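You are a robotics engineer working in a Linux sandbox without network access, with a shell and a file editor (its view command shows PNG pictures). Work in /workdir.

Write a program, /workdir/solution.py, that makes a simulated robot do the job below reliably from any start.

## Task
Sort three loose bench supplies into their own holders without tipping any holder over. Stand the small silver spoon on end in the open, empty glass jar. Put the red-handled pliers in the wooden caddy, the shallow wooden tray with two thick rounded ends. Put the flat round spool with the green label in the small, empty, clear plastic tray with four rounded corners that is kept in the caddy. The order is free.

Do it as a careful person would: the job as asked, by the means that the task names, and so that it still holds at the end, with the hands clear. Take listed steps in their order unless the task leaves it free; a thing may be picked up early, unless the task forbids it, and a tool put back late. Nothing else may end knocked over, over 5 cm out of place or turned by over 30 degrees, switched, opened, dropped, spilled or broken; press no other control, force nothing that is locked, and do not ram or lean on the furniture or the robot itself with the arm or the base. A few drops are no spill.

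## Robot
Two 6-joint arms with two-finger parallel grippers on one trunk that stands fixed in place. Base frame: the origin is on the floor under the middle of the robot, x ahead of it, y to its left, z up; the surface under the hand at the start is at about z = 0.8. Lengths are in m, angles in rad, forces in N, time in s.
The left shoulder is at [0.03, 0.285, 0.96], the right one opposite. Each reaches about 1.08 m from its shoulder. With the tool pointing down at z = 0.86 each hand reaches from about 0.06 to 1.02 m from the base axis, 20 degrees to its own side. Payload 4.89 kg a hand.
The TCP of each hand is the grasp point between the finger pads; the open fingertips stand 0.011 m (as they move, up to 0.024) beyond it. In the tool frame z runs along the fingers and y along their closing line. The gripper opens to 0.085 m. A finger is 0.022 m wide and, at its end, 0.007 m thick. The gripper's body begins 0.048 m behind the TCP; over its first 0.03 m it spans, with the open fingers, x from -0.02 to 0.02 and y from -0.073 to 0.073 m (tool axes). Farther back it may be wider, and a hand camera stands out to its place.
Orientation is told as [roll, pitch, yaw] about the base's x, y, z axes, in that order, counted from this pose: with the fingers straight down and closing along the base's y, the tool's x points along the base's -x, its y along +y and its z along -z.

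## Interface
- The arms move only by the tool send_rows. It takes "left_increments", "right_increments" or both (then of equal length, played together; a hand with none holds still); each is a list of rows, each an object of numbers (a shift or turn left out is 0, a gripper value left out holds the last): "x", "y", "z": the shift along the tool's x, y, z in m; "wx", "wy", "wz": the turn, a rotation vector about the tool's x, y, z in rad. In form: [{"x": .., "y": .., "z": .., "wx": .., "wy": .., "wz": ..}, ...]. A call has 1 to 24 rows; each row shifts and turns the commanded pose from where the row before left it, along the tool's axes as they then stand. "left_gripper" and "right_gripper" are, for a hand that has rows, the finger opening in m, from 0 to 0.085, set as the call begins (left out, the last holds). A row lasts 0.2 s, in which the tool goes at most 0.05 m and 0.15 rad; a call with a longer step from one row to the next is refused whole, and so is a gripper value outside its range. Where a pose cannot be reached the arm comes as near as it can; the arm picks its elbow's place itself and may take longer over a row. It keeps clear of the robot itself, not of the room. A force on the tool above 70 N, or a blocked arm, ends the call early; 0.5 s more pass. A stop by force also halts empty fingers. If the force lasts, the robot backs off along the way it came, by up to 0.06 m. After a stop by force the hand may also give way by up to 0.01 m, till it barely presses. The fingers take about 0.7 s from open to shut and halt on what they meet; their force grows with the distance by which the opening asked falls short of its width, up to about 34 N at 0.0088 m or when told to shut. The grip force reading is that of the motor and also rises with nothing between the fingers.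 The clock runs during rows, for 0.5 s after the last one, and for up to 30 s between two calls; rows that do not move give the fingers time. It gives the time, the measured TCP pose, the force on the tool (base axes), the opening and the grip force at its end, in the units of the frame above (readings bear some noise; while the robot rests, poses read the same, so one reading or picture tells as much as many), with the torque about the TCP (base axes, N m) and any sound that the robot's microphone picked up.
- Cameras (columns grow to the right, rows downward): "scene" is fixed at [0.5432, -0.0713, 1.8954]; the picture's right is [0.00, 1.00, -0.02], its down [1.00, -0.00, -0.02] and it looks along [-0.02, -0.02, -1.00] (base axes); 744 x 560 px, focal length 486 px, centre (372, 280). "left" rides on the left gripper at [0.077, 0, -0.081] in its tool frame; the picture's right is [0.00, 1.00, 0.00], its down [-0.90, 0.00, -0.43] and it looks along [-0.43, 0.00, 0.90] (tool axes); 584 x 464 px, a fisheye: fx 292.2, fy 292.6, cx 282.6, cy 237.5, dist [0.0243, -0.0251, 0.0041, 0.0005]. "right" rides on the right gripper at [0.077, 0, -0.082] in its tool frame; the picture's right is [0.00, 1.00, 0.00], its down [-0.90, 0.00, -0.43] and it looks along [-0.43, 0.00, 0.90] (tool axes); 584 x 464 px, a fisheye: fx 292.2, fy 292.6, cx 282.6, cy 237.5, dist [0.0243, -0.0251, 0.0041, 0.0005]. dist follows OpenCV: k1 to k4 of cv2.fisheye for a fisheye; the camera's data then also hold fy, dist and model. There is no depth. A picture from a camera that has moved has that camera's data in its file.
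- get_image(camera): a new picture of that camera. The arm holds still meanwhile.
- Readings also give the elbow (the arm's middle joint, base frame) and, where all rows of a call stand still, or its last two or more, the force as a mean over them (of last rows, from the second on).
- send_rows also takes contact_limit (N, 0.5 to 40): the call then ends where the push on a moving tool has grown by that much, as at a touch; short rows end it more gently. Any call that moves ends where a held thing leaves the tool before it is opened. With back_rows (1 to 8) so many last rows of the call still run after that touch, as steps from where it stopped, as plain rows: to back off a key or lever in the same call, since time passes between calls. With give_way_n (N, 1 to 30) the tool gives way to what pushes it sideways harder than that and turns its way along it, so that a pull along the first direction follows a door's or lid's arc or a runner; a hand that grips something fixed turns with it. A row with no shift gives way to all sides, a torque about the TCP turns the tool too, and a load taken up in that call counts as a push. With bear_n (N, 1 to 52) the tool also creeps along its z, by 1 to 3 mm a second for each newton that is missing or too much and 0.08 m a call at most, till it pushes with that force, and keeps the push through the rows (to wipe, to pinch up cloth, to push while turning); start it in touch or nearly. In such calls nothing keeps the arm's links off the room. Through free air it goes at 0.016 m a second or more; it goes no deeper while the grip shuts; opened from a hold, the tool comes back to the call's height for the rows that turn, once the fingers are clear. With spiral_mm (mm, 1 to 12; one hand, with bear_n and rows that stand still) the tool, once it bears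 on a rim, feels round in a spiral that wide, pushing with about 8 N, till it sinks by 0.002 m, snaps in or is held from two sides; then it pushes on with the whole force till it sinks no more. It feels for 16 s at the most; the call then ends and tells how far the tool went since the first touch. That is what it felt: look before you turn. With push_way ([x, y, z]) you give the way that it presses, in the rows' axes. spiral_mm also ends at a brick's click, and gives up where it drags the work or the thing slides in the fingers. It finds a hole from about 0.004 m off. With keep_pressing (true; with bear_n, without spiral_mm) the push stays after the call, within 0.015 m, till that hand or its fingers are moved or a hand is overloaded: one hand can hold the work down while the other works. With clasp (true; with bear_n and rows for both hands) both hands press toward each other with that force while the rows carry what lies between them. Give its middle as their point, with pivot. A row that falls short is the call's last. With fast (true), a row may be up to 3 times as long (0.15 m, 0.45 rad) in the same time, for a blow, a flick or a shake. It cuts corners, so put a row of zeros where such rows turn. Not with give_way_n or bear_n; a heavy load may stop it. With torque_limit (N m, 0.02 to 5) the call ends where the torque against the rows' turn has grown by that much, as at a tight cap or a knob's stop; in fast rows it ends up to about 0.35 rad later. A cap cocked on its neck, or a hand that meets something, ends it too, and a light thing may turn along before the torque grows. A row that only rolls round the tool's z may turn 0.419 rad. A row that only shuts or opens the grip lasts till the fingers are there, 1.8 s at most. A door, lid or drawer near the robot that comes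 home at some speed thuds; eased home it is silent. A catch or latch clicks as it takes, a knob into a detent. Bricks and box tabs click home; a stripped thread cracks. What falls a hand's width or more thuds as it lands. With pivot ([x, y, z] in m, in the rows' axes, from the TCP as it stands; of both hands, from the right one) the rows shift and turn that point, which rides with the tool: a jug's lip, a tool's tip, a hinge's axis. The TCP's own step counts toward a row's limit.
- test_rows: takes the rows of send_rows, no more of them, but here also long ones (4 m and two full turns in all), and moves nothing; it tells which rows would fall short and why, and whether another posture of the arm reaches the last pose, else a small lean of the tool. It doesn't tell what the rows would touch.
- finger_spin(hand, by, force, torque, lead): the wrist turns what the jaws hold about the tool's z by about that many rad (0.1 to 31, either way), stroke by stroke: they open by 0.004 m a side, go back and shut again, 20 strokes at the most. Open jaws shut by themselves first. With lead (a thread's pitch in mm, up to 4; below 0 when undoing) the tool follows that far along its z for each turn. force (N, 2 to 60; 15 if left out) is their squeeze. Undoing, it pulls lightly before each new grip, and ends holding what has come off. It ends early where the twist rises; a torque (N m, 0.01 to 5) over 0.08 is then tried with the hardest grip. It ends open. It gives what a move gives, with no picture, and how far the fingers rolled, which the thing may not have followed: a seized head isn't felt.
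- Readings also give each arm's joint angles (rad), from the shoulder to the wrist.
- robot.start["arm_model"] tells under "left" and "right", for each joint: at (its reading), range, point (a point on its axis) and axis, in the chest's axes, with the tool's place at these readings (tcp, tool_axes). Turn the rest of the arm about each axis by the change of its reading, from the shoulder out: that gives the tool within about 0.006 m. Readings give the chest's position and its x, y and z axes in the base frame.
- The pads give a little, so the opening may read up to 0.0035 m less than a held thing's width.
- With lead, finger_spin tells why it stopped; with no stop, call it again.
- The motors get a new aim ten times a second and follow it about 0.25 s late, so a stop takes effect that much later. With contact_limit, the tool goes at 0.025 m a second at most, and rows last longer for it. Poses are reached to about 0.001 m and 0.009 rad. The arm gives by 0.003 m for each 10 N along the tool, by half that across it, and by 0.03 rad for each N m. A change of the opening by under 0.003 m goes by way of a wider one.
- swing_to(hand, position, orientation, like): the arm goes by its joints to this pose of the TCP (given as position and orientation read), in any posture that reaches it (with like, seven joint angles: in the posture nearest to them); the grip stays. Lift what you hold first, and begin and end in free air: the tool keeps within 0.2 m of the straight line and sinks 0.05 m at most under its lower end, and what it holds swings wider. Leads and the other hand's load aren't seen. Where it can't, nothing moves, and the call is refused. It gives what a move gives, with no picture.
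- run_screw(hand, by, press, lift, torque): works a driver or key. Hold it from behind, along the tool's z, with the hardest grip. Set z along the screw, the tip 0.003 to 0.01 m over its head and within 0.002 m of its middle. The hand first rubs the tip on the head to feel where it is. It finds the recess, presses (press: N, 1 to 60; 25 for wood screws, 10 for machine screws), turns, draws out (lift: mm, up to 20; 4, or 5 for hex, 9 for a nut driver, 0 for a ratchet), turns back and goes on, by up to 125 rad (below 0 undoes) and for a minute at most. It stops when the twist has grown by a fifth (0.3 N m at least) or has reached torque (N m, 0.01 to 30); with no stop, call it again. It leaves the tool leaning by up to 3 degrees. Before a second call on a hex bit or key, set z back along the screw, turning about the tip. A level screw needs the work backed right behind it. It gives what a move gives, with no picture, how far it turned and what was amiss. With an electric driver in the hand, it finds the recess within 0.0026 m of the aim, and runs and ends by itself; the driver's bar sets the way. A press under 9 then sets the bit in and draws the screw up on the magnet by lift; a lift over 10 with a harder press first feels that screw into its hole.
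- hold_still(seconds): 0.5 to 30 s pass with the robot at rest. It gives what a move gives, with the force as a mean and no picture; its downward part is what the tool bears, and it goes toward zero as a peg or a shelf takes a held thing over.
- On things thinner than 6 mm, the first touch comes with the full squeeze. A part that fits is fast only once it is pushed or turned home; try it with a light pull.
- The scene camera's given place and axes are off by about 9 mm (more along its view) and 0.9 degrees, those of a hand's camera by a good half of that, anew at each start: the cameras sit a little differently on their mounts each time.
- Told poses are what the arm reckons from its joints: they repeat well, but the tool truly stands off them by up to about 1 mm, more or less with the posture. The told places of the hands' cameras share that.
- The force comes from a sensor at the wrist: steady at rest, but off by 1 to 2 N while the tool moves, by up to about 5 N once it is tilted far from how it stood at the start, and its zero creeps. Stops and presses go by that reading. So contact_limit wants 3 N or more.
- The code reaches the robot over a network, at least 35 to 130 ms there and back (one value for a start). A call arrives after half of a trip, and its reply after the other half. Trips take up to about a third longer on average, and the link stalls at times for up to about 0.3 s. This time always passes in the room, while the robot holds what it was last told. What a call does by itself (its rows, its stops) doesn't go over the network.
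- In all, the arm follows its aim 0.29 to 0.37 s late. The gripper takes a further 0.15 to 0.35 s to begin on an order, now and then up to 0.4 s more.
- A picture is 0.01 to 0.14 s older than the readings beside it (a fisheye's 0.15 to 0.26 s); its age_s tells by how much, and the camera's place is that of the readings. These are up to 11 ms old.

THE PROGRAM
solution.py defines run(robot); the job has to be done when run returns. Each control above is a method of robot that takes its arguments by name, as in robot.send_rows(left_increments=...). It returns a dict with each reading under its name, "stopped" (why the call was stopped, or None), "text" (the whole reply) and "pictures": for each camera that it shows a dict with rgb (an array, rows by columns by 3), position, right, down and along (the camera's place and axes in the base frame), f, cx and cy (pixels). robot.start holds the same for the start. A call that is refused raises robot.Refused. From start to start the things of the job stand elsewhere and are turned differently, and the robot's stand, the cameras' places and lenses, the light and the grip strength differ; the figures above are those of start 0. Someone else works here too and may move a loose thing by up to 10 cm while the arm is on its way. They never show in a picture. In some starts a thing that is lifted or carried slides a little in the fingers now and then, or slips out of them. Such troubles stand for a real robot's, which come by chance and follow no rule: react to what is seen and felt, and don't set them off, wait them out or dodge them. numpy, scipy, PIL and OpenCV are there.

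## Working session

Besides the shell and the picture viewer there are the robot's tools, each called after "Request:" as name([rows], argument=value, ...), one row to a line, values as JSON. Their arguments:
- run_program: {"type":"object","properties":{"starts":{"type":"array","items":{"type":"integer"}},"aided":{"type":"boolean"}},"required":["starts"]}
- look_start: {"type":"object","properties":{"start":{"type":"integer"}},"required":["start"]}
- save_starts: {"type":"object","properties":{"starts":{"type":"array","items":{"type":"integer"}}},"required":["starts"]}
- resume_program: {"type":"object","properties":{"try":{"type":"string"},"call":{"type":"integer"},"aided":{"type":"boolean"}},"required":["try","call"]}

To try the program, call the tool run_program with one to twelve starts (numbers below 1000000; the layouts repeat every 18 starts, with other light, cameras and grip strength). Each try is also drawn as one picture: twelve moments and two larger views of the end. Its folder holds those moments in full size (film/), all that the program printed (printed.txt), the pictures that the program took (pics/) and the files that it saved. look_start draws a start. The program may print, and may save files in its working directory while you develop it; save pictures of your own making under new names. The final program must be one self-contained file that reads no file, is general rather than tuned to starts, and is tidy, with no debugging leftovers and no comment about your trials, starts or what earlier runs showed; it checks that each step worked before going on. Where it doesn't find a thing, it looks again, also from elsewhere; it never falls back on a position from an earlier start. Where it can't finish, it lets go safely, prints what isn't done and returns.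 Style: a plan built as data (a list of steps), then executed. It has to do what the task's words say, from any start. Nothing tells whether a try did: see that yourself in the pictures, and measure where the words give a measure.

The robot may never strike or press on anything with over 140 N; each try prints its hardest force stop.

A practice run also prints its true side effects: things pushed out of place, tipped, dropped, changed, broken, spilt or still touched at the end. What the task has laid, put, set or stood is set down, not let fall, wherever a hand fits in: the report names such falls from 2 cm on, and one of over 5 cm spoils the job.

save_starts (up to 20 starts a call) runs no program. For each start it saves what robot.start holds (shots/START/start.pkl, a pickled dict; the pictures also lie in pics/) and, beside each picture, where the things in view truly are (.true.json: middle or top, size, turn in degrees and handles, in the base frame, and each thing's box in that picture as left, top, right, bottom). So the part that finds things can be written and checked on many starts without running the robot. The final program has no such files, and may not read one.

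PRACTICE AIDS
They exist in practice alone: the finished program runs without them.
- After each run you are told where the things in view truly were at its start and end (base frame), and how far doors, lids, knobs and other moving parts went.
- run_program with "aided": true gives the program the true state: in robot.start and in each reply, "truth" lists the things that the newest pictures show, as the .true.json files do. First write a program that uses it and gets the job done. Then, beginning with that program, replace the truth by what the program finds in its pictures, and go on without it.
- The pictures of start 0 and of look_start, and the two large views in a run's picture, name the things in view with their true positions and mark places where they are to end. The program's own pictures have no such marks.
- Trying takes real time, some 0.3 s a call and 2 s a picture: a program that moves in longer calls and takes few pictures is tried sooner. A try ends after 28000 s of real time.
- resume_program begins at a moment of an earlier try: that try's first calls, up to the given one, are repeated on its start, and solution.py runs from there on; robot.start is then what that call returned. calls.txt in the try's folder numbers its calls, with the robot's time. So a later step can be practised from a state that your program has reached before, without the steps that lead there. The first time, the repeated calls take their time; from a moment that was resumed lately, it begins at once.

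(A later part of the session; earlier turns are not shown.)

```bash
cd /workdir && sed -n 255,280p src/80_work.py; cat src/70_plan.py
```

```text
        self.idle.move(PARKED)
        views = self.tour()
        self.mount = calibrate(views)
        for view in views:
            view.correct(self.mount)
        self.points = relief_points([view for view, place in zip(views, TOUR) if place in ROW])
        for thing in (BOARD, CLEANER, CADDY, SPOOL, PLIERS, SPOON, JAR):
            self.find(thing, views, *REGIONS.get(thing, WORKTOP))

    def survey_caddy(self):
        self.locate(CADDY)
        views = [self.look_down(spot, 0.25) for spot in apply(self.poses[CADDY], CADDY_VIEWS)]
        if not self.find_near(CADDY, views):
            self.hunt(CADDY)
            raise Trouble("the caddy was not where it had been")
        caddy = self.poses[CADDY]
        inner, outer = apply(inv(caddy), relief_points(views)), apply(inv(caddy), self.points)
        inner = inner[(abs(inner[:, :2]) < CADDY_INSIDE - 0.01).all(1) & (inner[:, 2] > 0.012) & (inner[:, 2] < 0.038)]
        inner = inner[cKDTree(inner).query(inner, k=14)[0][:, -1] < 0.005]
        outer = outer[(abs(outer[:, :2]) > CADDY.body[:, :2].max(0) + 0.008).any(1)]
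        self.points = apply(caddy, np.vstack([inner, outer, floor_marks(views, caddy)]))
        dump("map", dict(points=self.points, poses={t.name: p for t, p in self.poses.items()}))  #DEV
        if not self.find(TRAY, views, caddy[:2, 3] - 0.17, caddy[:2, 3] + 0.17):
            self.poses[TRAY] = frame([*caddy[:2, 3], TRAY.rest])
            self.lost.add(TRAY)


# ---------------------------------------------------------------- ways to take and to put

Grasp = collections.namedtuple("Grasp", "cost pose opening width direct")
HOVER, LIFT, PUSH = 0.07, 0.048, 0.06
DEEPEST_HOLD = 0.005        # with the fingertips farther below it, the spool would fall too far into the tray
RETRY, BLOCKED = 4, np.inf      # costs
MIDWAY = frame([0.55, -0.15, BENCH + 0.3], DOWN)


def grasp_at(x, side, pitch, width, height, roll=0.0):
    """The tool's pose in a thing's frame that pinches it at x, with the shut fingertips at this height."""
    axes, tip = tool_axes(side, pitch, roll), fingertip(width)
    position = [x, 0, 0] - axes @ [-0.006 * np.clip(pitch / rad(25), -1, 1), 0, tip - 0.003]
    position[2] = height + abs(axes[2]) @ [0.011, width / 2 + 0.011, tip]
    return frame(position, axes)


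def tips_below(grasp, width):
    """How far the fingertips stand below the underside of what they hold."""
    corners = box(-0.011, 0.011, -width / 2 - 0.003, width / 2 + 0.003, fingertip(width))
    return -apply(grasp, np.array(corners))[:, 2].min()


def spool_grasps():
    """The spool can go into the tray if the upright fingers hold its upper half only."""
    for side, pitch, (opening, cost) in itertools.product(
            range(0, 360, 10), (0, -15, 15, -30, 30), ((0.083, 0), (0.072, 2))):
        yield Grasp(cost + abs(pitch) / 10, grasp_at(0, rad(side), rad(pitch), 0.064, 0.0 if pitch else 0.0045),
                    opening, 0.064, pitch == 0)


def pliers_grasps():
    sites = ((0.002, 0.048, 0), (-0.02, 0.051, 1.5), (-0.042, 0.052, 4))
    for (x, width, cost), side, pitch, skew, slack in itertools.product(
            sites, (0, 180), range(-40, 51, 10), (0, -6, 6, -12, 12), (0.02, 0.011)):
        cost += abs(pitch) / 8 + (skew / 7) ** 2 + side / 360 + (slack < 0.015)
        yield Grasp(cost, grasp_at(x, rad(side + skew), rad(pitch), width, 0.0), width + slack, width, True)


def shutting_grasps():
    """Open pliers are narrowest at the front ends of their handles."""
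    for (x, opening), side, pitch, skew in itertools.product(((0.012, 0.083), (0.02, 0.078)), (0, 180),
                                                             range(-50, 51, 10), (0, -8, 8)):
        yield Grasp(100 * x + (pitch / 20) ** 2 + (skew / 7) ** 2,
                    grasp_at(x, rad(side + skew), rad(pitch), 0.046, 0.002), opening, 0.046, False)


def spoon_grasps():
    """The spoon can go into the jar if it is held by the stem, with the hand leaning away from the bowl.

    Fingers that shut askew roll it over. Beside a wall, the hand has to lean sideways.
    """
    for x, side, pitch, skew in itertools.product((-0.019, -0.024, -0.031, -0.008, 0.008), (0, 180), range(-30, 41, 7),
                                                  (0, -4, 4, -8, 8, -12, 12)):
        direct = x < -0.015 and side == 0 and pitch > 10
        cost = (skew / 3) ** 2 + (((pitch - 22) / 12) ** 2 + ((x + 0.015) / 0.005) ** 2 if direct
                                  else (pitch / 20) ** 2 + 8 + 100 * abs(x))
        yield Grasp(cost, grasp_at(x, rad(side + skew), rad(pitch), 0.006, 0.0), 0.024, 0.006, direct)
    for side, pitch, roll in itertools.product((0, 180), range(-45, 46, 15), (-8, 8, -15, 15, -22, 22)):
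        yield Grasp(14 + (pitch / 20) ** 2 + (roll / 10) ** 2,
                    grasp_at(0.004, rad(side), rad(pitch), 0.005, 0.0, rad(roll)), 0.018, 0.005, False)


GRASPS = {thing: sorted(ways(), key=lambda grasp: grasp.cost)
          for thing, ways in ((SPOOL, spool_grasps), (PLIERS, pliers_grasps), (SPOON, spoon_grasps))}


def in_jar(jar, bearing, lean, off):
    """The spoon standing in the jar with its hollow toward a bearing and its stem so far off the neck's middle."""
    axes = turn(UP * bearing) @ turn([0, np.pi / 2 - lean, 0])
    tip = jar + UP * JAR_FLOOR + heading(bearing) * ((JAR_HEIGHT - JAR_FLOOR) * np.tan(lean) - off)
    return frame(tip - axes @ [0.071, 0, 0.009], axes)


def pushed(pose, point, way):
    """The poses through which a thing slides and turns on the bench when a point of it is pushed."""
    step = way * PUSH / 6
    for _ in range(6):
        lever = point - pose[:3, 3]
        spin = turn(np.cross(lever, step) / (0.045 ** 2 + lever @ lever))
        point = point + step
        pose = frame(point - spin @ lever, spin @ pose[:3, :3])
        yield pose


def crowding(gap, ample=0.015):
    return BLOCKED if gap < 0.002 else (max(0.0, ample - gap) / 0.005) ** 2


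def backed(tool, distance):
    return shifted(tool, -distance * tool[:3, 2])


def cheapest(options):
    return min(options, key=lambda option: option[0], default=(BLOCKED, None))


class Planner:
    """Chooses poses and ways of the hand that keep clear of everything but the thing that it handles."""

    def __init__(self, linkage, points, poses, thing=None, tried=()):
        self.linkage, self.points, self.poses, self.thing, self.tried = linkage, points, poses, thing, tried
        self.flat = height_map(points)
        bodies = [apply(pose, other.body) for other, pose in poses.items() if other is not thing]
        self.space = Space(np.maximum(solid_relief(points), height_map(np.vstack([np.zeros((0, 3)), *bodies]))))

    def gap(self, tool, width, grasp=None, leeway=0.0):
        """The least distance from the arm, the hand and what it holds to anything else."""
        spheres = self.linkage.spheres(tool, leeway)
        if spheres is None:
            return -1.0
        local = hand_points(round(width, 3))
        points = apply(tool, local)
        links = np.minimum(self.space.clearance(spheres), spheres[:, 2] - BENCH - 0.08) - self.linkage.RADIUS - 0.01
        gaps = [links.min(), self.space.clearance(points).min(), points[local[:, 2] < -0.02, 2].min() - BENCH]
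        if grasp is not None:
            points = apply(tool @ inv(grasp), self.thing.outline)
            gaps += [self.space.clearance(points).min(), points[:, 2].min() - BENCH]
        return min(gaps)

    def doubt(self, tool):
        """The cost that earlier tries with the fingertips at this place have left."""
        return sum(cost for other, cost in self.tried
                   if np.hypot(*apply(tool - other, 0.02 * UP)[:2]) < 0.012 and abs(tool[:, 1] @ other[:, 1]) > 0.9)

    def ground(self, pose):
        """The height of the bench or of the caddy's floor under a pose."""
        inside = CADDY in self.poses and (abs((inv(self.poses[CADDY]) @ pose)[:2, 3]) < CADDY_INSIDE).all()
        return CADDY_FLOOR if inside else BENCH

    def covers(self, pose):
        """Whether the thing, in this pose, is over the caddy's floor or over anything else."""
        overlap = (self.space.floor_clearance(apply(pose, self.thing.body[::5])) == 0).mean()
        return self.ground(pose) > BENCH or overlap > 0.01

    def approach_cost(self, tool, width, way=None):
        """How awkward it is to bring the hand to a pose, along the fingers or along another way."""
        gap = self.gap(tool, width)
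        for offset in [] if gap < 0 else [-HOVER * tool[:3, 2]] + ([] if way is None else [way]):
            gap = min(gap, *(self.gap(shifted(tool, share * offset), width) for share in (0.35, 1)))
        return crowding(gap) + 0.03 * self.linkage.twist(tool) ** 2 + self.doubt(tool)

    def route(self, start, goal, width, grasp=None):
        """The lowest clear way to a goal: up, across and down. A load is kept as low as can be."""
        def raised(pose, z):
            pose = shifted(pose, UP * (z - pose[2, 3]))
            inward = unit((self.linkage.foot - pose[:3, 3]) * [1, 1, 0])
            tries = (shifted(pose, inward * pull) for pull in np.arange(0, 0.1, 0.01))
            return next((each for each in tries if self.linkage.spheres(each) is not None), pose)

        def way(corners):
            lines = [self.linkage.line(a, b, 0.024)[1:] for a, b in zip(corners, corners[1:])]
            return sum(lines, corners[:1])

        def clear(poses):
            return all(self.gap(pose, width, grasp, 1) > 0.017 for pose in poses)

        def sagging(poses, most):
            steps = np.arange(0.005, most + 0.001, 0.005)
            drops = [0.005 * len(list(itertools.takewhile(lambda drop: clear([shifted(pose, -drop * UP)]), steps)))
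                     for pose in poses]
            return [shifted(pose, -drop * UP) for pose, drop in zip(poses, ndimage.minimum_filter(drops, 3))]

        across, low = (goal - start)[:3, 3] * [1, 1, 0], []
        if grasp is not None and np.linalg.norm(across) > 0.18:
            near = shifted(start, across - 0.15 * unit(across))
            stretches = ([raised(start, z), raised(near, z)] for z in np.arange(start[2, 3], goal[2, 3] - 0.01, 0.015))
            low = next((stretch for stretch in stretches if clear(way(stretch))), [])
        start = low[-1] if low else start
        for detour, rise in itertools.product(([], [MIDWAY]), np.arange(0, 0.3, 0.015)):
            corners = [raised(pose, max(start[2, 3], goal[2, 3]) + rise) for pose in (start, *detour, goal)]
            if clear(way(corners)):
                return [*low, *(sagging(way(corners), rise) if rise and grasp is not None else corners), goal]
        raise Trouble("there is no clear way for the hand")

    def spool_places(self, grasp):
        """Over the tray, with the fingers as far off the caddy's walls as can be and the camera toward its middle."""
        if tips_below(grasp, 0.064) > DEEPEST_HOLD:
            return []
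        poses = [frame(self.poses[TRAY][:3, 3] + 0.055 * UP, turn(UP * angle)) for angle in rad(np.arange(0, 360, 2))]
        tools = [inv(self.poses[CADDY]) @ pose @ grasp for pose in poses]
        fingers = np.array(box(-0.011, 0.011, -0.044, 0.044))
        rooms = [min(0.012, (CADDY_INSIDE - abs(apply(tool, fingers)[:, :2])).min()) for tool in tools]
        places = [(2000 * (max(rooms) - room) + 10 * np.hypot(*(tool @ CAMERA)[:2, 3]), pose, 0.01 * UP)
                  for pose, tool, room in zip(poses, tools, rooms)]
        return sorted(places, key=lambda place: place[0])

    def pliers_places(self):
        """On the caddy's floor, where there is most room."""
        caddy, spots = self.poses[CADDY], []
        shifts = np.mgrid[-0.06:0.061:0.004, -0.08:0.081:0.004, CADDY_FLOOR - BENCH:1].reshape(3, -1).T
        body = np.vstack([PLIERS.outline[:90], PLIERS.body[::29]])
        for angle in rad(np.arange(0, 360, 5)):
            points = body @ turn(UP * angle).T + shifts[:, None]
            walls = (CADDY_INSIDE - abs(points[..., :2])).min((1, 2))
            inside = walls > 0.005
            points = apply(caddy, points[inside])
            gaps = self.space.floor_clearance(points)
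            costs = ((np.maximum(0.012 - gaps.min(1), 0) / 0.006) ** 2
                     + (np.maximum(0.014 - walls[inside], 0) / 0.004) ** 2
                     + 60 * (gaps < 0.002).mean(1) + 30 * (self.flat[ROOM.cells(points)] > 0).mean(1))
            spots += [(cost, caddy @ frame(shift, turn(UP * angle)), LIFT * UP)
                      for cost, shift in zip(costs, shifts[inside]) if cost < 12]
        return sorted(spots, key=lambda spot: spot[0])[:400]

    def spoon_places(self):
        """Bowl down on the middle of the jar's floor, or just over it, with the stem near the neck's far side."""
        jar = self.poses[JAR][:3, 3]
        for (lean, cost), rise, bearing in itertools.product(((rad(13), 0), (rad(18), 2)), np.arange(5) * 0.004,
                                                             rad(np.arange(0, 360, 10))):
            handle = apply(in_jar(jar, bearing, rad(30), 0.02), SPOON.outline[SPOON.outline[:, 0] < -0.04])
            cost_here = cost + (rise / 0.0045) ** 2 + min(4, crowding(self.space.clearance(handle).min()))
            yield cost_here, shifted(in_jar(jar, bearing, lean, 0.014), rise * UP), (0.088 - rise) * UP

    def place(self, grasp, width):
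        """The cost of the best pose in the thing's holder, that pose, and the way back out."""
        places = (self.spool_places(grasp) if self.thing is SPOOL else
                  self.pliers_places if self.thing is PLIERS else self.spoon_places())
        best = (BLOCKED, None, None)
        for cost, pose, way in places:
            if cost < best[0]:
                best = cheapest([best, (cost + self.approach_cost(pose @ grasp, width + 0.006, way), pose, way)])
        return best

    def spare_place(self, grasp, width, spots):
        """A bare spot of the bench, between the given ones, from which the thing is easy to take."""
        random, ideal, options = np.random.default_rng(0), GRASPS[self.thing][0], []
        unmarked = ROOM.cell * cv2.distanceTransform(np.uint8(self.flat == 0), cv2.DIST_L2, 5)
        for shares in random.dirichlet(np.full(len(spots), 0.5), 2500):
            pose = frame(shares @ spots + [*random.normal(0, 0.015, 2), 0], turn(UP * random.uniform(0, 2 * np.pi)))
            points = apply(pose, self.thing.outline)
            room = min(self.space.floor_clearance(points).min(), unmarked[ROOM.cells(points)].min() + 0.005)
            if room > 0.01 and len(options) < 250:
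                distance = np.linalg.norm(pose[:3, 3] - self.poses[self.thing][:3, 3])
                options.append((crowding(room, 0.025) + 5 * distance + self.approach_cost(pose @ grasp, width + 0.015)
                                + 2 * self.approach_cost(pose @ ideal.pose, ideal.opening), pose))
        return cheapest(options)

    def reachable(self, grasps):
        """Those of the grasps that the hand can make, with their costs; less deep only if need be.

        What is mapped as low may be a mere shadow, so the fingers may feel for it if they have no better place.
        """
        def awkwardness(tool, opening):
            cost = self.approach_cost(tool, opening)
            return cost if cost < BLOCKED else 9 + bold.approach_cost(tool, opening)

        bold = Planner(self.linkage, self.points[self.points[:, 2] > BENCH + 0.018], self.poses, self.thing, self.tried)
        pose = self.poses[self.thing]
        ground = max(BENCH, apply(pose, self.thing.outline)[:, 2].min()) - 0.0015
        for rise in (0, 0.003, 0.006):
            raised = (grasp._replace(pose=shifted(grasp.pose, rise * UP)) for grasp in grasps)
            options = [(grasp.cost + awkwardness(pose @ grasp.pose, grasp.opening), grasp) for grasp in raised
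                       if apply(pose @ grasp.pose, hand_points(grasp.width))[:, 2].min() > ground]
            if cheapest(options)[0] < BLOCKED:
                return sorted((option for option in options if option[0] < BLOCKED), key=lambda option: option[0])
        raise DeadEnd(f"the hand cannot get at the {self.thing.name}")

    def grasp(self):
        """The best grasp; it is not direct if the thing has to be set aside and taken anew."""
        best, options = (BLOCKED, None), self.reachable(GRASPS[self.thing])
        for cost, grasp in [option for option in options if option[1].direct][:6]:
            if cost < best[0] - 3:
                best = cheapest([best, (cost + self.place(grasp.pose, grasp.width)[0], grasp)])
        dbg("  grasp options", len(options), "direct", round(best[0], 1), "any", round(options[0][0], 1))  #DEV
        return best[1] if best[0] < options[0][0] + 14 else options[0][1]._replace(direct=False)

    def pushes(self, goal):
        """Points of the thing's outline and ways to push them, costed by what it sweeps over and where it ends."""
        start = self.poses[self.thing]
        points, normals = trace(apply(start, self.thing.outline[:90]), 30)
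        for (point, normal), angle in itertools.product(zip(points, normals), rad([0, -25, 25])):
            way = turn(UP * angle) @ -normal
            poses = list(pushed(start, point, way))
            swept = np.mean([self.space.floor_clearance(apply(pose, self.thing.body[::9])) == 0 for pose in poses])
            if swept < 0.05:
                takeable = any(self.approach_cost(poses[-1] @ grasp.pose, grasp.opening) < 3
                               for grasp in GRASPS[self.thing][::11])
                yield 200 * swept + 100 * np.linalg.norm(poses[-1][:3, 3] - goal) - 6 * takeable, point, way

    def push(self, goal):
        """Two poses of the shut fingers, between which they push the thing into reach or toward a goal."""
        whole = Planner(self.linkage, self.points, self.poses)
        for _, point, way in sorted(self.pushes(goal), key=lambda option: option[0]):
            for pitch, side in itertools.product(rad([0, 18, 28, 36]), rad(np.arange(0, 360, 20))):
                tool = shifted(grasp_at(0, side, pitch, 0, 0.002), point)
                first, last = shifted(tool, -0.028 * way), shifted(tool, (PUSH - 0.012) * way)
                if (whole.approach_cost(first, 0) < 7 and self.approach_cost(last, 0) < 7
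                        and all(self.gap(pose, 0) > 0.004 for pose in self.linkage.line(first, last, 0.008))):
                    return first, last
        raise DeadEnd(f"the hand can neither take nor push the {self.thing.name}")
```

```bash
cd /workdir && cat src/10_head.py src/15_dev.py src/20_arm.py; cat ed.py build.sh final.sh lg.sh; cat harness.py
```

```text
"""Sorts a spool, pliers and a spoon into their holders on a beading bench.

The right hand first carries its camera over the bench. From these views the program calibrates the camera,
maps what stands in the way, and finds each thing by fitting a model of its shape. PLAN, at the end of the file,
lists the steps. Each action is checked by sight or by touch, and a step that fails is begun again.
"""
import collections
import contextlib
import dataclasses
import functools
import itertools

import cv2
import numpy as np
from scipy import ndimage
from scipy.optimize import least_squares
from scipy.spatial import cKDTree
from scipy.spatial.transform import Rotation

UP = np.array([0.0, 0.0, 1.0])
DOWN = np.diag([-1.0, 1.0, -1.0])       # tool axes at orientation [0, 0, 0]
BENCH = 0.8
OPEN = 0.085
rad = np.radians
inv = np.linalg.inv


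class Trouble(Exception):
    """A step did not have the effect that it should have."""


class DeadEnd(Trouble):
    """Trying the step again at once would not help."""


def unit(v):
    return v / np.linalg.norm(v, axis=-1, keepdims=True)


def turn(vector):
    return Rotation.from_rotvec(vector).as_matrix()


def heading(angle):
    return np.array([np.cos(angle), np.sin(angle), 0.0])


def frame(position, axes=np.eye(3)):
    pose = np.eye(4)
    pose[:3, :3], pose[:3, 3] = axes, position
    return pose


def shifted(pose, offset):
    return frame(pose[:3, 3] + offset, pose[:3, :3])


def apply(pose, points):
    return points @ pose[:3, :3].T + pose[:3, 3]


def yaw(pose):
    return np.arctan2(pose[1, 0], pose[0, 0])


def halfway(first, second):
    change = inv(first) @ second
    return first @ frame(change[:3, 3] / 2, turn(Rotation.from_matrix(change[:3, :3]).as_rotvec() / 2))


def tool_axes(camera_side, pitch=0.0, roll=0.0):
    """Fingers down with the camera toward a heading; a pitch above 0 points them to that side."""
    return turn(UP * (camera_side + np.pi)) @ turn([0, pitch, 0]) @ turn([roll, 0, 0]) @ DOWN


def camera_pose(picture):
    axes = np.stack([picture["right"], picture["down"], picture["along"]], 1)
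    return frame(picture["position"], Rotation.from_matrix(axes).as_matrix())


def fingertip(width):
    """How far the fingertips stand beyond the TCP at this opening."""
    return np.sqrt(0.05715 ** 2 - (width / 2 - 0.0049) ** 2) - 0.0322

def dbg(*a):  #DEV
    with open("log.txt", "a") as f:  #DEV
        print(*a, file=f)  #DEV
def heard(reply):  #DEV
    return [l[:150] for l in reply["text"].split("\n") if "sound" in l or "short" in l or "heard" in l] or ""  #DEV
def show(pose):  #DEV
    return "%s %s" % (np.round(pose[:3, 3] * 1e3, 1), np.round(Rotation.from_matrix(pose[:3, :3]).as_euler("xyz", degrees=True), 1))  #DEV
def dump(name, data):  #DEV
    import pickle  #DEV
    pickle.dump(data, open(name + ".pkl", "wb"))  #DEV
np.set_printoptions(suppress=True, linewidth=200)  #DEV
NAMES = {"stretch cord spool": "spool", "pliers": "pliers", "bead spoon": "spoon", "empty bead jar": "jar", "clear spool tray": "tray", "wooden caddy": "caddy"}  #DEV
TRUE = {}  #DEV
def note_truth(reply, pose):  #DEV
    things = reply.get("truth") or []  #DEV
    things = things.get("things", []) if isinstance(things, dict) else things  #DEV
    for t in things:  #DEV
        name = NAMES.get(t["name"])  #DEV
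        if name:  #DEV
            now = (tuple(t["centre"]), t.get("yaw"), t.get("tilt"), tuple(t.get("foot_top_z", ())))  #DEV
            if name in TRUE and TRUE[name] != now:  #DEV
                dbg("   TRUE", name, *now, "in tool", np.round(apply(inv(pose), np.array(t["centre"])) * 1e3))  #DEV
            TRUE[name] = now  #DEV

# ---------------------------------------------------------------- the arm

CAMERA = frame([0.0769, 0, -0.0815], turn([0, rad(-25.5), 0]) @ turn(UP * np.pi / 2))     # in the tool frame


class Linkage:
    """Closed-form kinematics of one arm, in its elbow-up posture."""

    RADIUS = 0.047
    OUTWARD = 0.25      # turned farther to the right, the shoulder's housing stands out over the bench

    def __init__(self, start, hand):
        model = start["arm_model"][hand]
        chest = np.array(start["chest position"])
        point, axis = np.array(model["point"]) + chest, np.array(model["axis"])
        side = axis[1]

        def planar(v):
            return np.linalg.norm(v - side * (v @ side))

        wrist = point[5] + axis[5] * ((point[6] - point[5]) @ axis[5])
        self.foot = point[0]
        self.offset = (wrist - self.foot) @ side
        self.upper, self.fore = planar(point[3] - point[1]), planar(point[4] - point[3])
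        self.knuckle = planar(wrist - point[4])
        self.tool = np.linalg.norm(np.array(model["tcp"]) + chest - wrist)
        self.twist_limit = model["range"][6][1] - 0.11

    def wrist(self, position, along):
        """The wrist's centre, the normal of the arm's plane and the axis of the last joint but one."""
        centre = position - self.tool * along
        x, y = (centre - self.foot)[:2]
        azimuth = np.arctan2(y, x) - np.arcsin(np.clip(self.offset / np.hypot(x, y), -1, 1))
        side = heading(azimuth + np.pi / 2)
        return centre, side, unit(np.cross(along, side))

    def twist(self, pose):
        out = self.wrist(pose[:3, 3], pose[:3, 2])[2]
        return np.arctan2(out @ pose[:3, 1], -out @ pose[:3, 0])

    def line(self, start, goal, step):
        """Poses along a straight line of the TCP, on which the last joint turns evenly."""
        first, last = self.twist(start), self.twist(goal)

        def between(share):
            mixed = start + share * (goal - start)
            along, twist = unit(mixed[:3, 2]), first + share * (last - first)
            out = self.wrist(mixed[:3, 3], along)[2]
            x = -out * np.cos(twist) - np.cross(along, out) * np.sin(twist)
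            return frame(mixed[:3, 3], np.stack([x, np.cross(along, x), along], 1))

        shares = np.linspace(0, 1, 60)
        samples = np.array([between(share) for share in shares])
        turns = Rotation.from_matrix((inv(samples[:-1]) @ samples[1:])[:, :3, :3]).magnitude()
        shifts = np.linalg.norm(np.diff(samples[:, :3, 3], axis=0), axis=1)
        rows = np.r_[0, np.cumsum(np.maximum(shifts / step, turns / min(0.12, 5 * step)))]
        return [between(share) for share in np.interp(np.linspace(0, rows[-1], 2 + int(rows[-1])), rows, shares)]

    def spheres(self, pose, leeway=0.0):
        """Centres of spheres that cover forearm and wrist at this tool pose; None if it is out of reach.

        With a leeway of 1 the arm may go right up to its limits.
        """
        along = pose[:3, 2]
        centre, side, out = self.wrist(pose[:3, 3], along)
        inner = centre - self.knuckle * out
        end = inner - self.offset * side
        span = np.linalg.norm(end - self.foot)
        if leeway < max((0.2 - span) / 0.02, (span - self.upper - self.fore + 0.008) / 0.006,
                        (abs(along @ side - 0.05) - 0.9) / 0.03, (abs(self.twist(pose)) - self.twist_limit) / 0.09,
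                        (side[0] - self.OUTWARD) / 0.03, (0.27 - np.hypot(*(centre - self.foot)[:2])) / 0.02):
            return None
        line = (end - self.foot) / span
        near = (span ** 2 + self.upper ** 2 - self.fore ** 2) / (2 * span)
        elbow = self.foot + line * near + np.cross(line, side) * np.sqrt(self.upper ** 2 - near ** 2)
        heel = end + 0.025 * unit(end - elbow)
        links = [(elbow, end), (heel - 0.03 * side, heel + 0.03 * side), (end - 0.03 * side, inner),
                 (inner - 0.02 * out, centre), (centre - 0.02 * along, centre + 0.1 * along)]
        return np.vstack([np.linspace(a, b, 7) for a, b in links])


class Arm:
    """Moves one hand and keeps its latest readings."""

    def __init__(self, robot, hand):
        self.robot, self.hand = robot, hand
        self.linkage = Linkage(robot.start, hand)
        self.offset = np.zeros(3)       # what the readings lack to agree with the camera's place
        self.read(robot.start)

    def read(self, reply):
        self.pose = frame(reply[self.hand + "_position"] + self.offset,
                          Rotation.from_euler("xyz", reply[self.hand + "_orientation"]).as_matrix() @ DOWN)
        self.width = reply[self.hand + "_width"]
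        self.stopped = reply["stopped"]
        self.reply = reply  #DEV

    def send(self, rows, width=None, **options):
        options[self.hand + "_increments"] = rows
        if width is not None:
            options[self.hand + "_gripper"] = float(np.clip(width, 0, OPEN))
        self.read(self.robot.send_rows(**options))

    def move(self, *goals, step=0.04, width=None, touch=None):
        """Go through the goals on straight lines; tells whether the move was stopped, as by a touch."""
        poses = [self.pose]
        for goal in goals:
            poses += self.linkage.line(poses[-1], goal, step)[1:]
        changes = [inv(a) @ b for a, b in zip(poses, poses[1:])]
        rows = [dict(zip(("x", "y", "z", "wx", "wy", "wz"),
                         map(float, [*change[:3, 3], *Rotation.from_matrix(change[:3, :3]).as_rotvec()])))
                for change in changes]
        options = {"contact_limit": touch} if touch else {}
        for first in range(0, len(rows), 24):
            self.send(rows[first:first + 24], width, **options)
            if self.stopped:
                break
        dbg("  move", self.hand[0], len(rows), "touch" if touch else "", np.round(self.pose[:3, 3], 4), "err", np.round((self.pose - poses[-1])[:3, 3] * 1e3, 1), np.round(Rotation.from_matrix((self.pose @ inv(poses[-1]))[:3, :3]).as_rotvec(), 3), "w", self.width, "F", self.reply[self.hand + "_contact_force"], "t", self.reply["clock"], (self.stopped or "")[:110], heard(self.reply))  #DEV
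        return bool(self.stopped)

    def grip(self, width):
        self.send([{}], width)
        dbg("  grip", round(width, 4), "->", self.width, self.reply[self.hand + "_grip_force"], "F", self.reply[self.hand + "_contact_force"], "t", self.reply["clock"], self.stopped or "", heard(self.reply))  #DEV

    def picture(self):
        """A picture from the hand's camera, once the arm has come to rest."""
        self.read(self.robot.hold_still(seconds=0.5))
        reply = self.robot.get_image(camera=self.hand)
        note_truth(reply, self.pose)  #DEV
        picture = reply["pictures"][self.hand]
        pose = camera_pose(picture) @ inv(CAMERA)
        self.offset += (pose - self.pose)[:3, 3]
        self.pose = pose
        return picture
def sub(f,a,b):
    f='/workdir/src/'+f; s=open(f).read(); assert s.count(a)==1,(f,s.count(a),a); open(f,'w').write(s.replace(a,b))
def between(f,a,b,new):
    f='/workdir/src/'+f; s=open(f).read(); i=s.index(a); j=s.index(b,i) if b else len(s); open(f,'w').write(s[:i]+new+s[j:])
#!/bin/bash
cd /workdir; cat src/[0-9]*.py > sol_dev.py
#!/bin/bash
cd /workdir; ./build.sh
python - <<'P'
import re
s=''.join(l for l in open('sol_dev.py') if '#DEV' not in l)
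s=re.sub(r'\n{4,}','\n\n\n',s)
s=re.sub(r'\n+(# -{20,})',r'\n\n\n\1',s)
open('sol_final.py','w').write(s.rstrip()+'\n')
P
#!/bin/bash
# condensed log: lg.sh RUN [pattern]
grep -v "^  look" runs/$1/log.txt | grep -v "^  move . [0-9]*  \[.*t [0-9.]*  *$" | grep -v "^  move .* touch .*t [0-9.]*  *$" | sed -e 's/ err \[\([^]]*\)\] \[[^]]*\]/ err [\1]/' -e 's/stopped in row \([0-9]*\) (right hand): the force on the tool changed.*/TOUCH/' -e 's/stopped in row \([0-9]*\) (right hand): the held thing left.*/LEFT row \1/' -e 's/  */ /g' -e "s/\[ /[/g" -e 's/ \]/]/g' -e 's/-0\. /0 /g' -e 's/\([0-9]\)\. /\1 /g' | grep -- "${2:-.}" | cut -c1-150

_run = run
def run(robot):
    import pickle
    d = pickle.load(open(STATE, "rb"))
    TH = {t.name: t for t in (BOARD, CLEANER, CADDY, SPOOL, PLIERS, SPOON, JAR, TRAY)}
    if "arm_model" not in robot.start:
        robot.start["arm_model"] = pickle.load(open(f"/workdir/shots/{LAYOUT}/start.pkl", "rb"))["arm_model"]
    worker = Worker(robot)
    worker.mount, worker.points = d["mount"], d["points"]
    worker.poses = {TH[n]: p for n, p in d["poses"].items()}
    worker.bare = [worker.poses[t][:3, 3] for t in (SPOOL, PLIERS, SPOON, JAR)]
    setup(worker)
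    for step in PLAN[FIRST:]:
        print(step.text, perform(worker, step, (Trouble, robot.Refused)))
```

```bash
cd /workdir && ls runs | tail -14; ./lg.sh $(ls runs | grep -i "025.*85" | head -1) | sed -n '/== fetch ..spoon/,$p' | head -150
```

```text
023_start79
024_start79
025_start83
025_start84
025_start85
025_start86
025_start87
025_start88
025_start89
025_start90
025_start91
025_start92
025_start93
025_start94
== fetch ['spoon', 'jar']
 grasp options 656 direct 9.0 any 0.9
 grasp spoon 0.7 [-21.8 0 27.1] [180 -19 -0.] 0.024 True
 find spoon 1 [(0.4, '[455.8 -147.9 800.] [0 0 -1.4]')] [0.4, 0.36, 0.3, 0.28, 0.28, 0.27, 0.2, 0.14] moved 2.4
 bottom 0.41 [-0.7 0.8 0.] [0 0 -0.1]
 grip 0 -> 0.0076 41.6 F [-1.0, 0.7, 0.2] t 238.6 
 rise -0.0014
 TRUE spoon (0.455, -0.147, 0.807) -1.0 1 (0.8, 0.814) in tool [14 -1 25.]
 taken [-0.4 -0.1 -0.] [0 0 -0.4]
 grip 0.02 -> 0.02 0.0 F [-0.5, 0.3, -0.7] t 242.9 
!! the spoon slipped out of the fingers
== fetch ['spoon', 'jar']
 TRUE spoon (0.417, -0.147, 0.803) 10.0 6 (0.789, 0.817) in tool [32 14 152.]
 find spoon 2 [(0.46, '[418.1 -147.4 800.] [0 0 8.7]')] [0.46, 0.25, 0.2, 0.18, 0.1, 0.05] moved 26.6
 grasp options 534 direct 9.0 any 1.0
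 grasp spoon 0.7 [-21.8 0 27.1] [180 -19 -0.] 0.024 True
 find spoon 1 [(0.46, '[417.9 -147.9 800.] [0 0 10.1]')] [0.46, 0.42, 0.33, 0.3, 0.24, 0.19, 0.08] moved 2.1
 bottom 0.38 [0 0.6 0.] [0 0 0.1]
 grip 0 -> 0.0 31.5 F [-1.4, 0.9, 1.9] t 283.5 
 rise -0.0011
 grip 0.024 -> 0.024 0.1 F [-1.7, 0.5, 1.6] t 284.8 
!! the fingers did not shut well on the spoon
== fetch ['spoon', 'jar']
 TRUE spoon (0.418, -0.157, 0.803) 13.0 5 (0.79, 0.817) in tool [21 -8 149.]
 propped 0.05 [453.4 -356.4 789.3] [-4 5.4 -82.] level 0.02
 find spoon 2 [(0.44, '[418.3 -157.4 800.] [0 0 11.7]')] [0.44, 0.19, 0.11, 0.1, 0.06, 0.05, 0.02] moved 13.0
 grasp options 466 direct 10.7 any 5.4
 grasp spoon 5.1 [-26.8 0.2 27.1] [180 -19 -4.] 0.024 True
 find spoon 1 [(0.44, '[418.4 -157.8 800.] [0 0 12.4]')] [0.44, 0.4, 0.32, 0.3, 0.28, 0.24, 0.24, 0.2] moved 1.2
 bottom 0.42 [0.6 -0.5 0.] [0 0 0.5]
 grip 0 -> 0.0 32.1 F [-1.0, 0.6, 0.2] t 327.4 
 rise -0.0018
 grip 0.024 -> 0.024 0.0 F [-0.7, 0.7, 0.1] t 328.7 
!! the fingers did not shut well on the spoon
== fetch ['spoon', 'jar']
 TRUE spoon (0.415, -0.152, 0.803) -4.0 6 (0.789, 0.817) in tool [14 6 148.]
 find spoon 2 [(0.4, '[422.2 -152.6 800.] [0 0 -3.4]')] [0.4, 0.25, 0.2, 0.19, 0.04, -0.08] moved 24.3
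 grasp options 695 direct 12.9 any 4.9
 grasp spoon 0.7 [-21.8 0 27.1] [180 -19 -0.] 0.024 True
 find spoon 1 [(0.44, '[415.9 -152.6 800.] [0 0 -3.]')] [0.44, 0.4, 0.31, 0.31, 0.28, 0.24, 0.1] moved 6.3
 bottom 0.45 [-3.3 0.2 0.] [0 0 -0.9]
 grip 0 -> 0.0 34.3 F [-1.5, 1.2, 1.3] t 369.5 LEFT row 1
 rise -0.0005
 grip 0.024 -> 0.024 0.0 F [-0.9, 1.3, 0.5] t 370.8 
!! the fingers did not shut well on the spoon
== fetch ['spoon', 'jar']
 TRUE spoon (0.415, -0.167, 0.803) -3.0 7 (0.788, 0.817) in tool [27 -11 150.]
 propped 0.15 [463.1 4.4 803.6] [8.6 -3 97.9] level 0.15
 find spoon 2 [(0.39, '[421.1 -167 800.] [0 0 -2.7]')] [0.39, 0.26, 0.17, 0.15, 0.11, 0.07, -0.08] moved 15.7
 grasp options 550 direct 12.9 any 4.9
 grasp spoon 0.7 [-21.8 0 27.1] [180 -19 -0.] 0.024 True
 find spoon 1 [(0.46, '[415.2 -167 800.] [0 0 -3.9]')] [0.46, 0.42, 0.32, 0.31, 0.22, 0.22, 0.2, 0.13] moved 6.4
 bottom 0.46 [-2.9 -0.5 0.] [0 0 -0.4]
 grip 0 -> 0.0 31.7 F [-2.8, 0.6, 4.0] t 410.6 
 rise -0.0008
 grip 0.024 -> 0.024 0.1 F [-0.6, 0.4, -0.6] t 412.3 
!! the fingers did not shut well on the spoon
== fetch ['spoon', 'jar']
 TRUE spoon (0.414, -0.168, 0.802) -10.0 7 (0.787, 0.818) in tool [19 2 149.]
 find spoon 2 [(0.38, '[419.7 -168.3 800.] [0 0 -10.5]')] [0.38, 0.25, 0.17, 0.14, 0.12, 0.06, 0.04] moved 9.8
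 grasp options 223 direct inf any 9.9
 grasp spoon 9.7 [-10.8 0 27.1] [180 -19 -0.] 0.024 False
 find spoon 1 [(0.46, '[414.1 -168.7 800.] [0 0 -10.3]')] [0.46, 0.42, 0.32, 0.31, 0.22, 0.17, 0.16, 0.14] moved 5.7
 bottom 0.47 [-1.9 -0.4 0.] [0 0 0.6]
 move r 2 touch [0.4059 -0.1664 0.826] err [-0.2 0.7 0.9] w 0.024 F [-0.2, 0.0, -0.1] t 446.7 TOUCH
 grip 0 -> 0.0 33.3 F [-1.5, -0.1, 2.1] t 448.2 LEFT row 1
 rise 0.002
 grip 0.024 -> 0.024 0.0 F [-0.3, 0.0, -0.7] t 449.7 
!! the fingers did not shut well on the spoon
== fetch ['spoon', 'jar']
 TRUE spoon (0.412, -0.176, 0.802) -4.0 8 (0.786, 0.818) in tool [23 -3 150.]
 find spoon 2 [(0.44, '[412.6 -175.6 800.] [0 0 -6.5]')] [0.44, 0.25, 0.13, 0.11, 0.05] moved 12.3
 grasp options 205 direct 8.2 any 3.5
 grasp spoon 3.3 [-26.8 0 27.1] [180 -19 -0.] 0.024 True
 find spoon 1 [(0.44, '[412 -176.6 800.] [0 0 -4.3]')] [0.44, 0.4, 0.31, 0.24, 0.22, 0.21, 0.18, 0.13] moved 3.7
 bottom 0.43 [0.4 -0.1 0.] [0 0 0.2]
 grip 0 -> 0.0 33.8 F [-0.3, 0.2, -0.8] t 485.8 
 rise -0.0017
 grip 0.024 -> 0.024 0.2 F [-0.5, 0.2, -0.7] t 487.6 
!! the fingers did not shut well on the spoon
== fetch ['spoon', 'jar']
 propped 0.19 [495 -347.2 807.7] [3.1 6 -73.5] level 0.18
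 find spoon 2 [(0.38, '[418.6 -176.3 800.] [0 0 -3.6]')] [0.38, 0.26, 0.21, 0.2, 0.18, 0.03] moved 7.1
 grasp options 114 direct 15.8 any 14.5
 grasp spoon 10.3 [-33.8 0 27.1] [180 -19 -0.] 0.024 True
 find spoon 1 [(0.45, '[412 -176.4 800.] [0 0 -4.5]')] [0.45, 0.41, 0.32, 0.24, 0.21, 0.21, 0.21, 0.19] moved 6.9
 bottom 0.41 [-3.6 -0.2 0.] [0 0 -0.7]
 grip 0 -> 0.0 34.1 F [-0.5, 0.0, -0.6] t 525.2 
 rise -0.0018
 grip 0.024 -> 0.024 0.1 F [-0.6, -0.2, -0.9] t 526.6 
!! the fingers did not shut well on the spoon
 seated 0.7 [1.4 0.9 -0.4] [-0.1 1 -0.]
 check spool [625.1 37.2 805.6] [-0.1 1 -0.] True
 rating 0.51 [-16.4 56 8.3] [1.7 -2 164.1]
 check pliers [514.2 115.2 808.3] [1.7 -2 -112.5] True
== fetch ['spoon', 'jar']
 find spoon 2 [(0.38, '[417.6 -176 800.] [0 0 -5.5]')] [0.38, 0.23, 0.2, 0.16, 0.09, 0.03] moved 3.1
 grasp options 40 direct inf any 13.5
 grasp spoon 11.5 [1.1 0 26.9] [180 -33 -0.] 0.024 False
 find spoon 1 [(0.42, '[412.7 -176.4 800.] [0 0 -5.2]')] [0.42, 0.38, 0.3, 0.28, 0.26, 0.26, 0.24, 0.18] moved 5.0
 bottom 0.46 [-2.9 -0.2 0.] [0 0 0.1]
 move r 2 touch [0.4162 -0.1764 0.8261] err [0 0.2 1.2] w 0.024 F [-0.7, 0.8, -0.3] t 577.0 TOUCH
 grip 0 -> 0.0056 40.0 F [-0.8, 1.0, 0.6] t 578.5 
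 rise -0.0005
 TRUE spoon (0.412, -0.175, 0.802) -6.0 7 (0.786, 0.817) in tool [-17 -1 18.]
 taken [-2.7 0 -0.] [0 0 -0.2]
 TRUE spoon (0.386, -0.172, 0.842) -6.0 7 (0.826, 0.857) in tool [-17 -1 18.]
 held spoon 0.29 0.3 change [-0.4 -0.3 0.2] [0.2 -0.2 0.2]
 aside [489.6 -161.2 800.] [0 0 136.1]
 TRUE spoon (0.488, -0.16, 0.842) 136.0 7 (0.827, 0.858) in tool [-15 0 20.]
 held spoon 0.45 0.48 change [-0.8 0.2 1.7] [0 -1.4 -0.3]
 move r 5 touch [0.4873 -0.1592 0.8303] err [0.4 -0.3 6.4] w 0.0056 F [-0.3, -0.6, 1.5] t 599.8 TOUCH
 grip 0.0206 -> 0.0208 0.0 F [-0.5, -0.4, 0.9] t 601.1 
 grasp options 691 direct 8.7 any 0.7
 grasp spoon 0.7 [-21.8 0 27.1] [180 -19 -0.] 0.024 True
 TRUE spoon (0.49, -0.161, 0.807) 136.0 5 (0.799, 0.815) in tool [16 0 96.]
 find spoon 1 [(0.58, '[491 -161.9 800.] [0 0 136.5]')] [0.58, 0.54, 0.3, 0.29, 0.28, 0.27, 0.27, 0.19] moved 1.2
 bottom 0.56 [-0.5 0.4 0.] [0 0 -0.3]
 move r 2 touch [0.5062 -0.1768 0.8261] err [0.2 0.2 0.9] w 0.024 F [0.2, -0.5, 0.6] t 621.4 TOUCH
 grip 0 -> 0.0072 41.8 F [-0.1, -0.9, 1.6] t 622.8 
 rise -0.0008
 TRUE spoon (0.49, -0.161, 0.807) 136.0 4 (0.799, 0.815) in tool [15 0 26.]
 taken [-0.2 0 0.] [0 0 -0.3]
 TRUE spoon (0.501, -0.172, 0.852) 136.0 4 (0.844, 0.86) in tool [16 0 25.]
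 held spoon 0.52 0.54 change [-1 0.3 6.3] [2.6 3.6 -0.4]
== carry ['spoon', 'jar']
 place [795.7 -219.3 879.2] [0 77 150.]
 TRUE spoon (0.751, -0.251, 0.937) 150.0 28 (0.897, 0.977) in tool [15 0 25.]
 held spoon 0.32 0.38 change [0.4 -0.3 -0.9] [0.3 1 -0.5]
 find jar 1 [(0.45, '[776.3 -208.1 800.] [0 0 0.]')] [0.45, 0.41, 0.2, 0.16, 0.14] moved 0.7
== stand_spoon ['spoon', 'jar']
 place [795.1 -218.9 879.2] [0 77 150.]
 TRUE spoon (0.788, -0.215, 0.96) 149.0 77 (0.891, 1.03) in tool [15 0 25.]
 under jar 0.32
 held spoon 0.32 0.37 change [0.4 -0.2 -0.5] [0.4 1.4 -0.6]
 grip 0.0192 -> 0.02 0.1 F [-1.9, 2.2, -0.9] t 649.5 
 TRUE spoon (0.792, -0.216, 0.871) 152.0 76 (0.802, 0.941) in tool [39 -79 93.]
 rating 0.33 jar 0.42
 check spoon [799.5 -219.7 868.1] [5.5 74.9 154.5] True
== withdraw []
```

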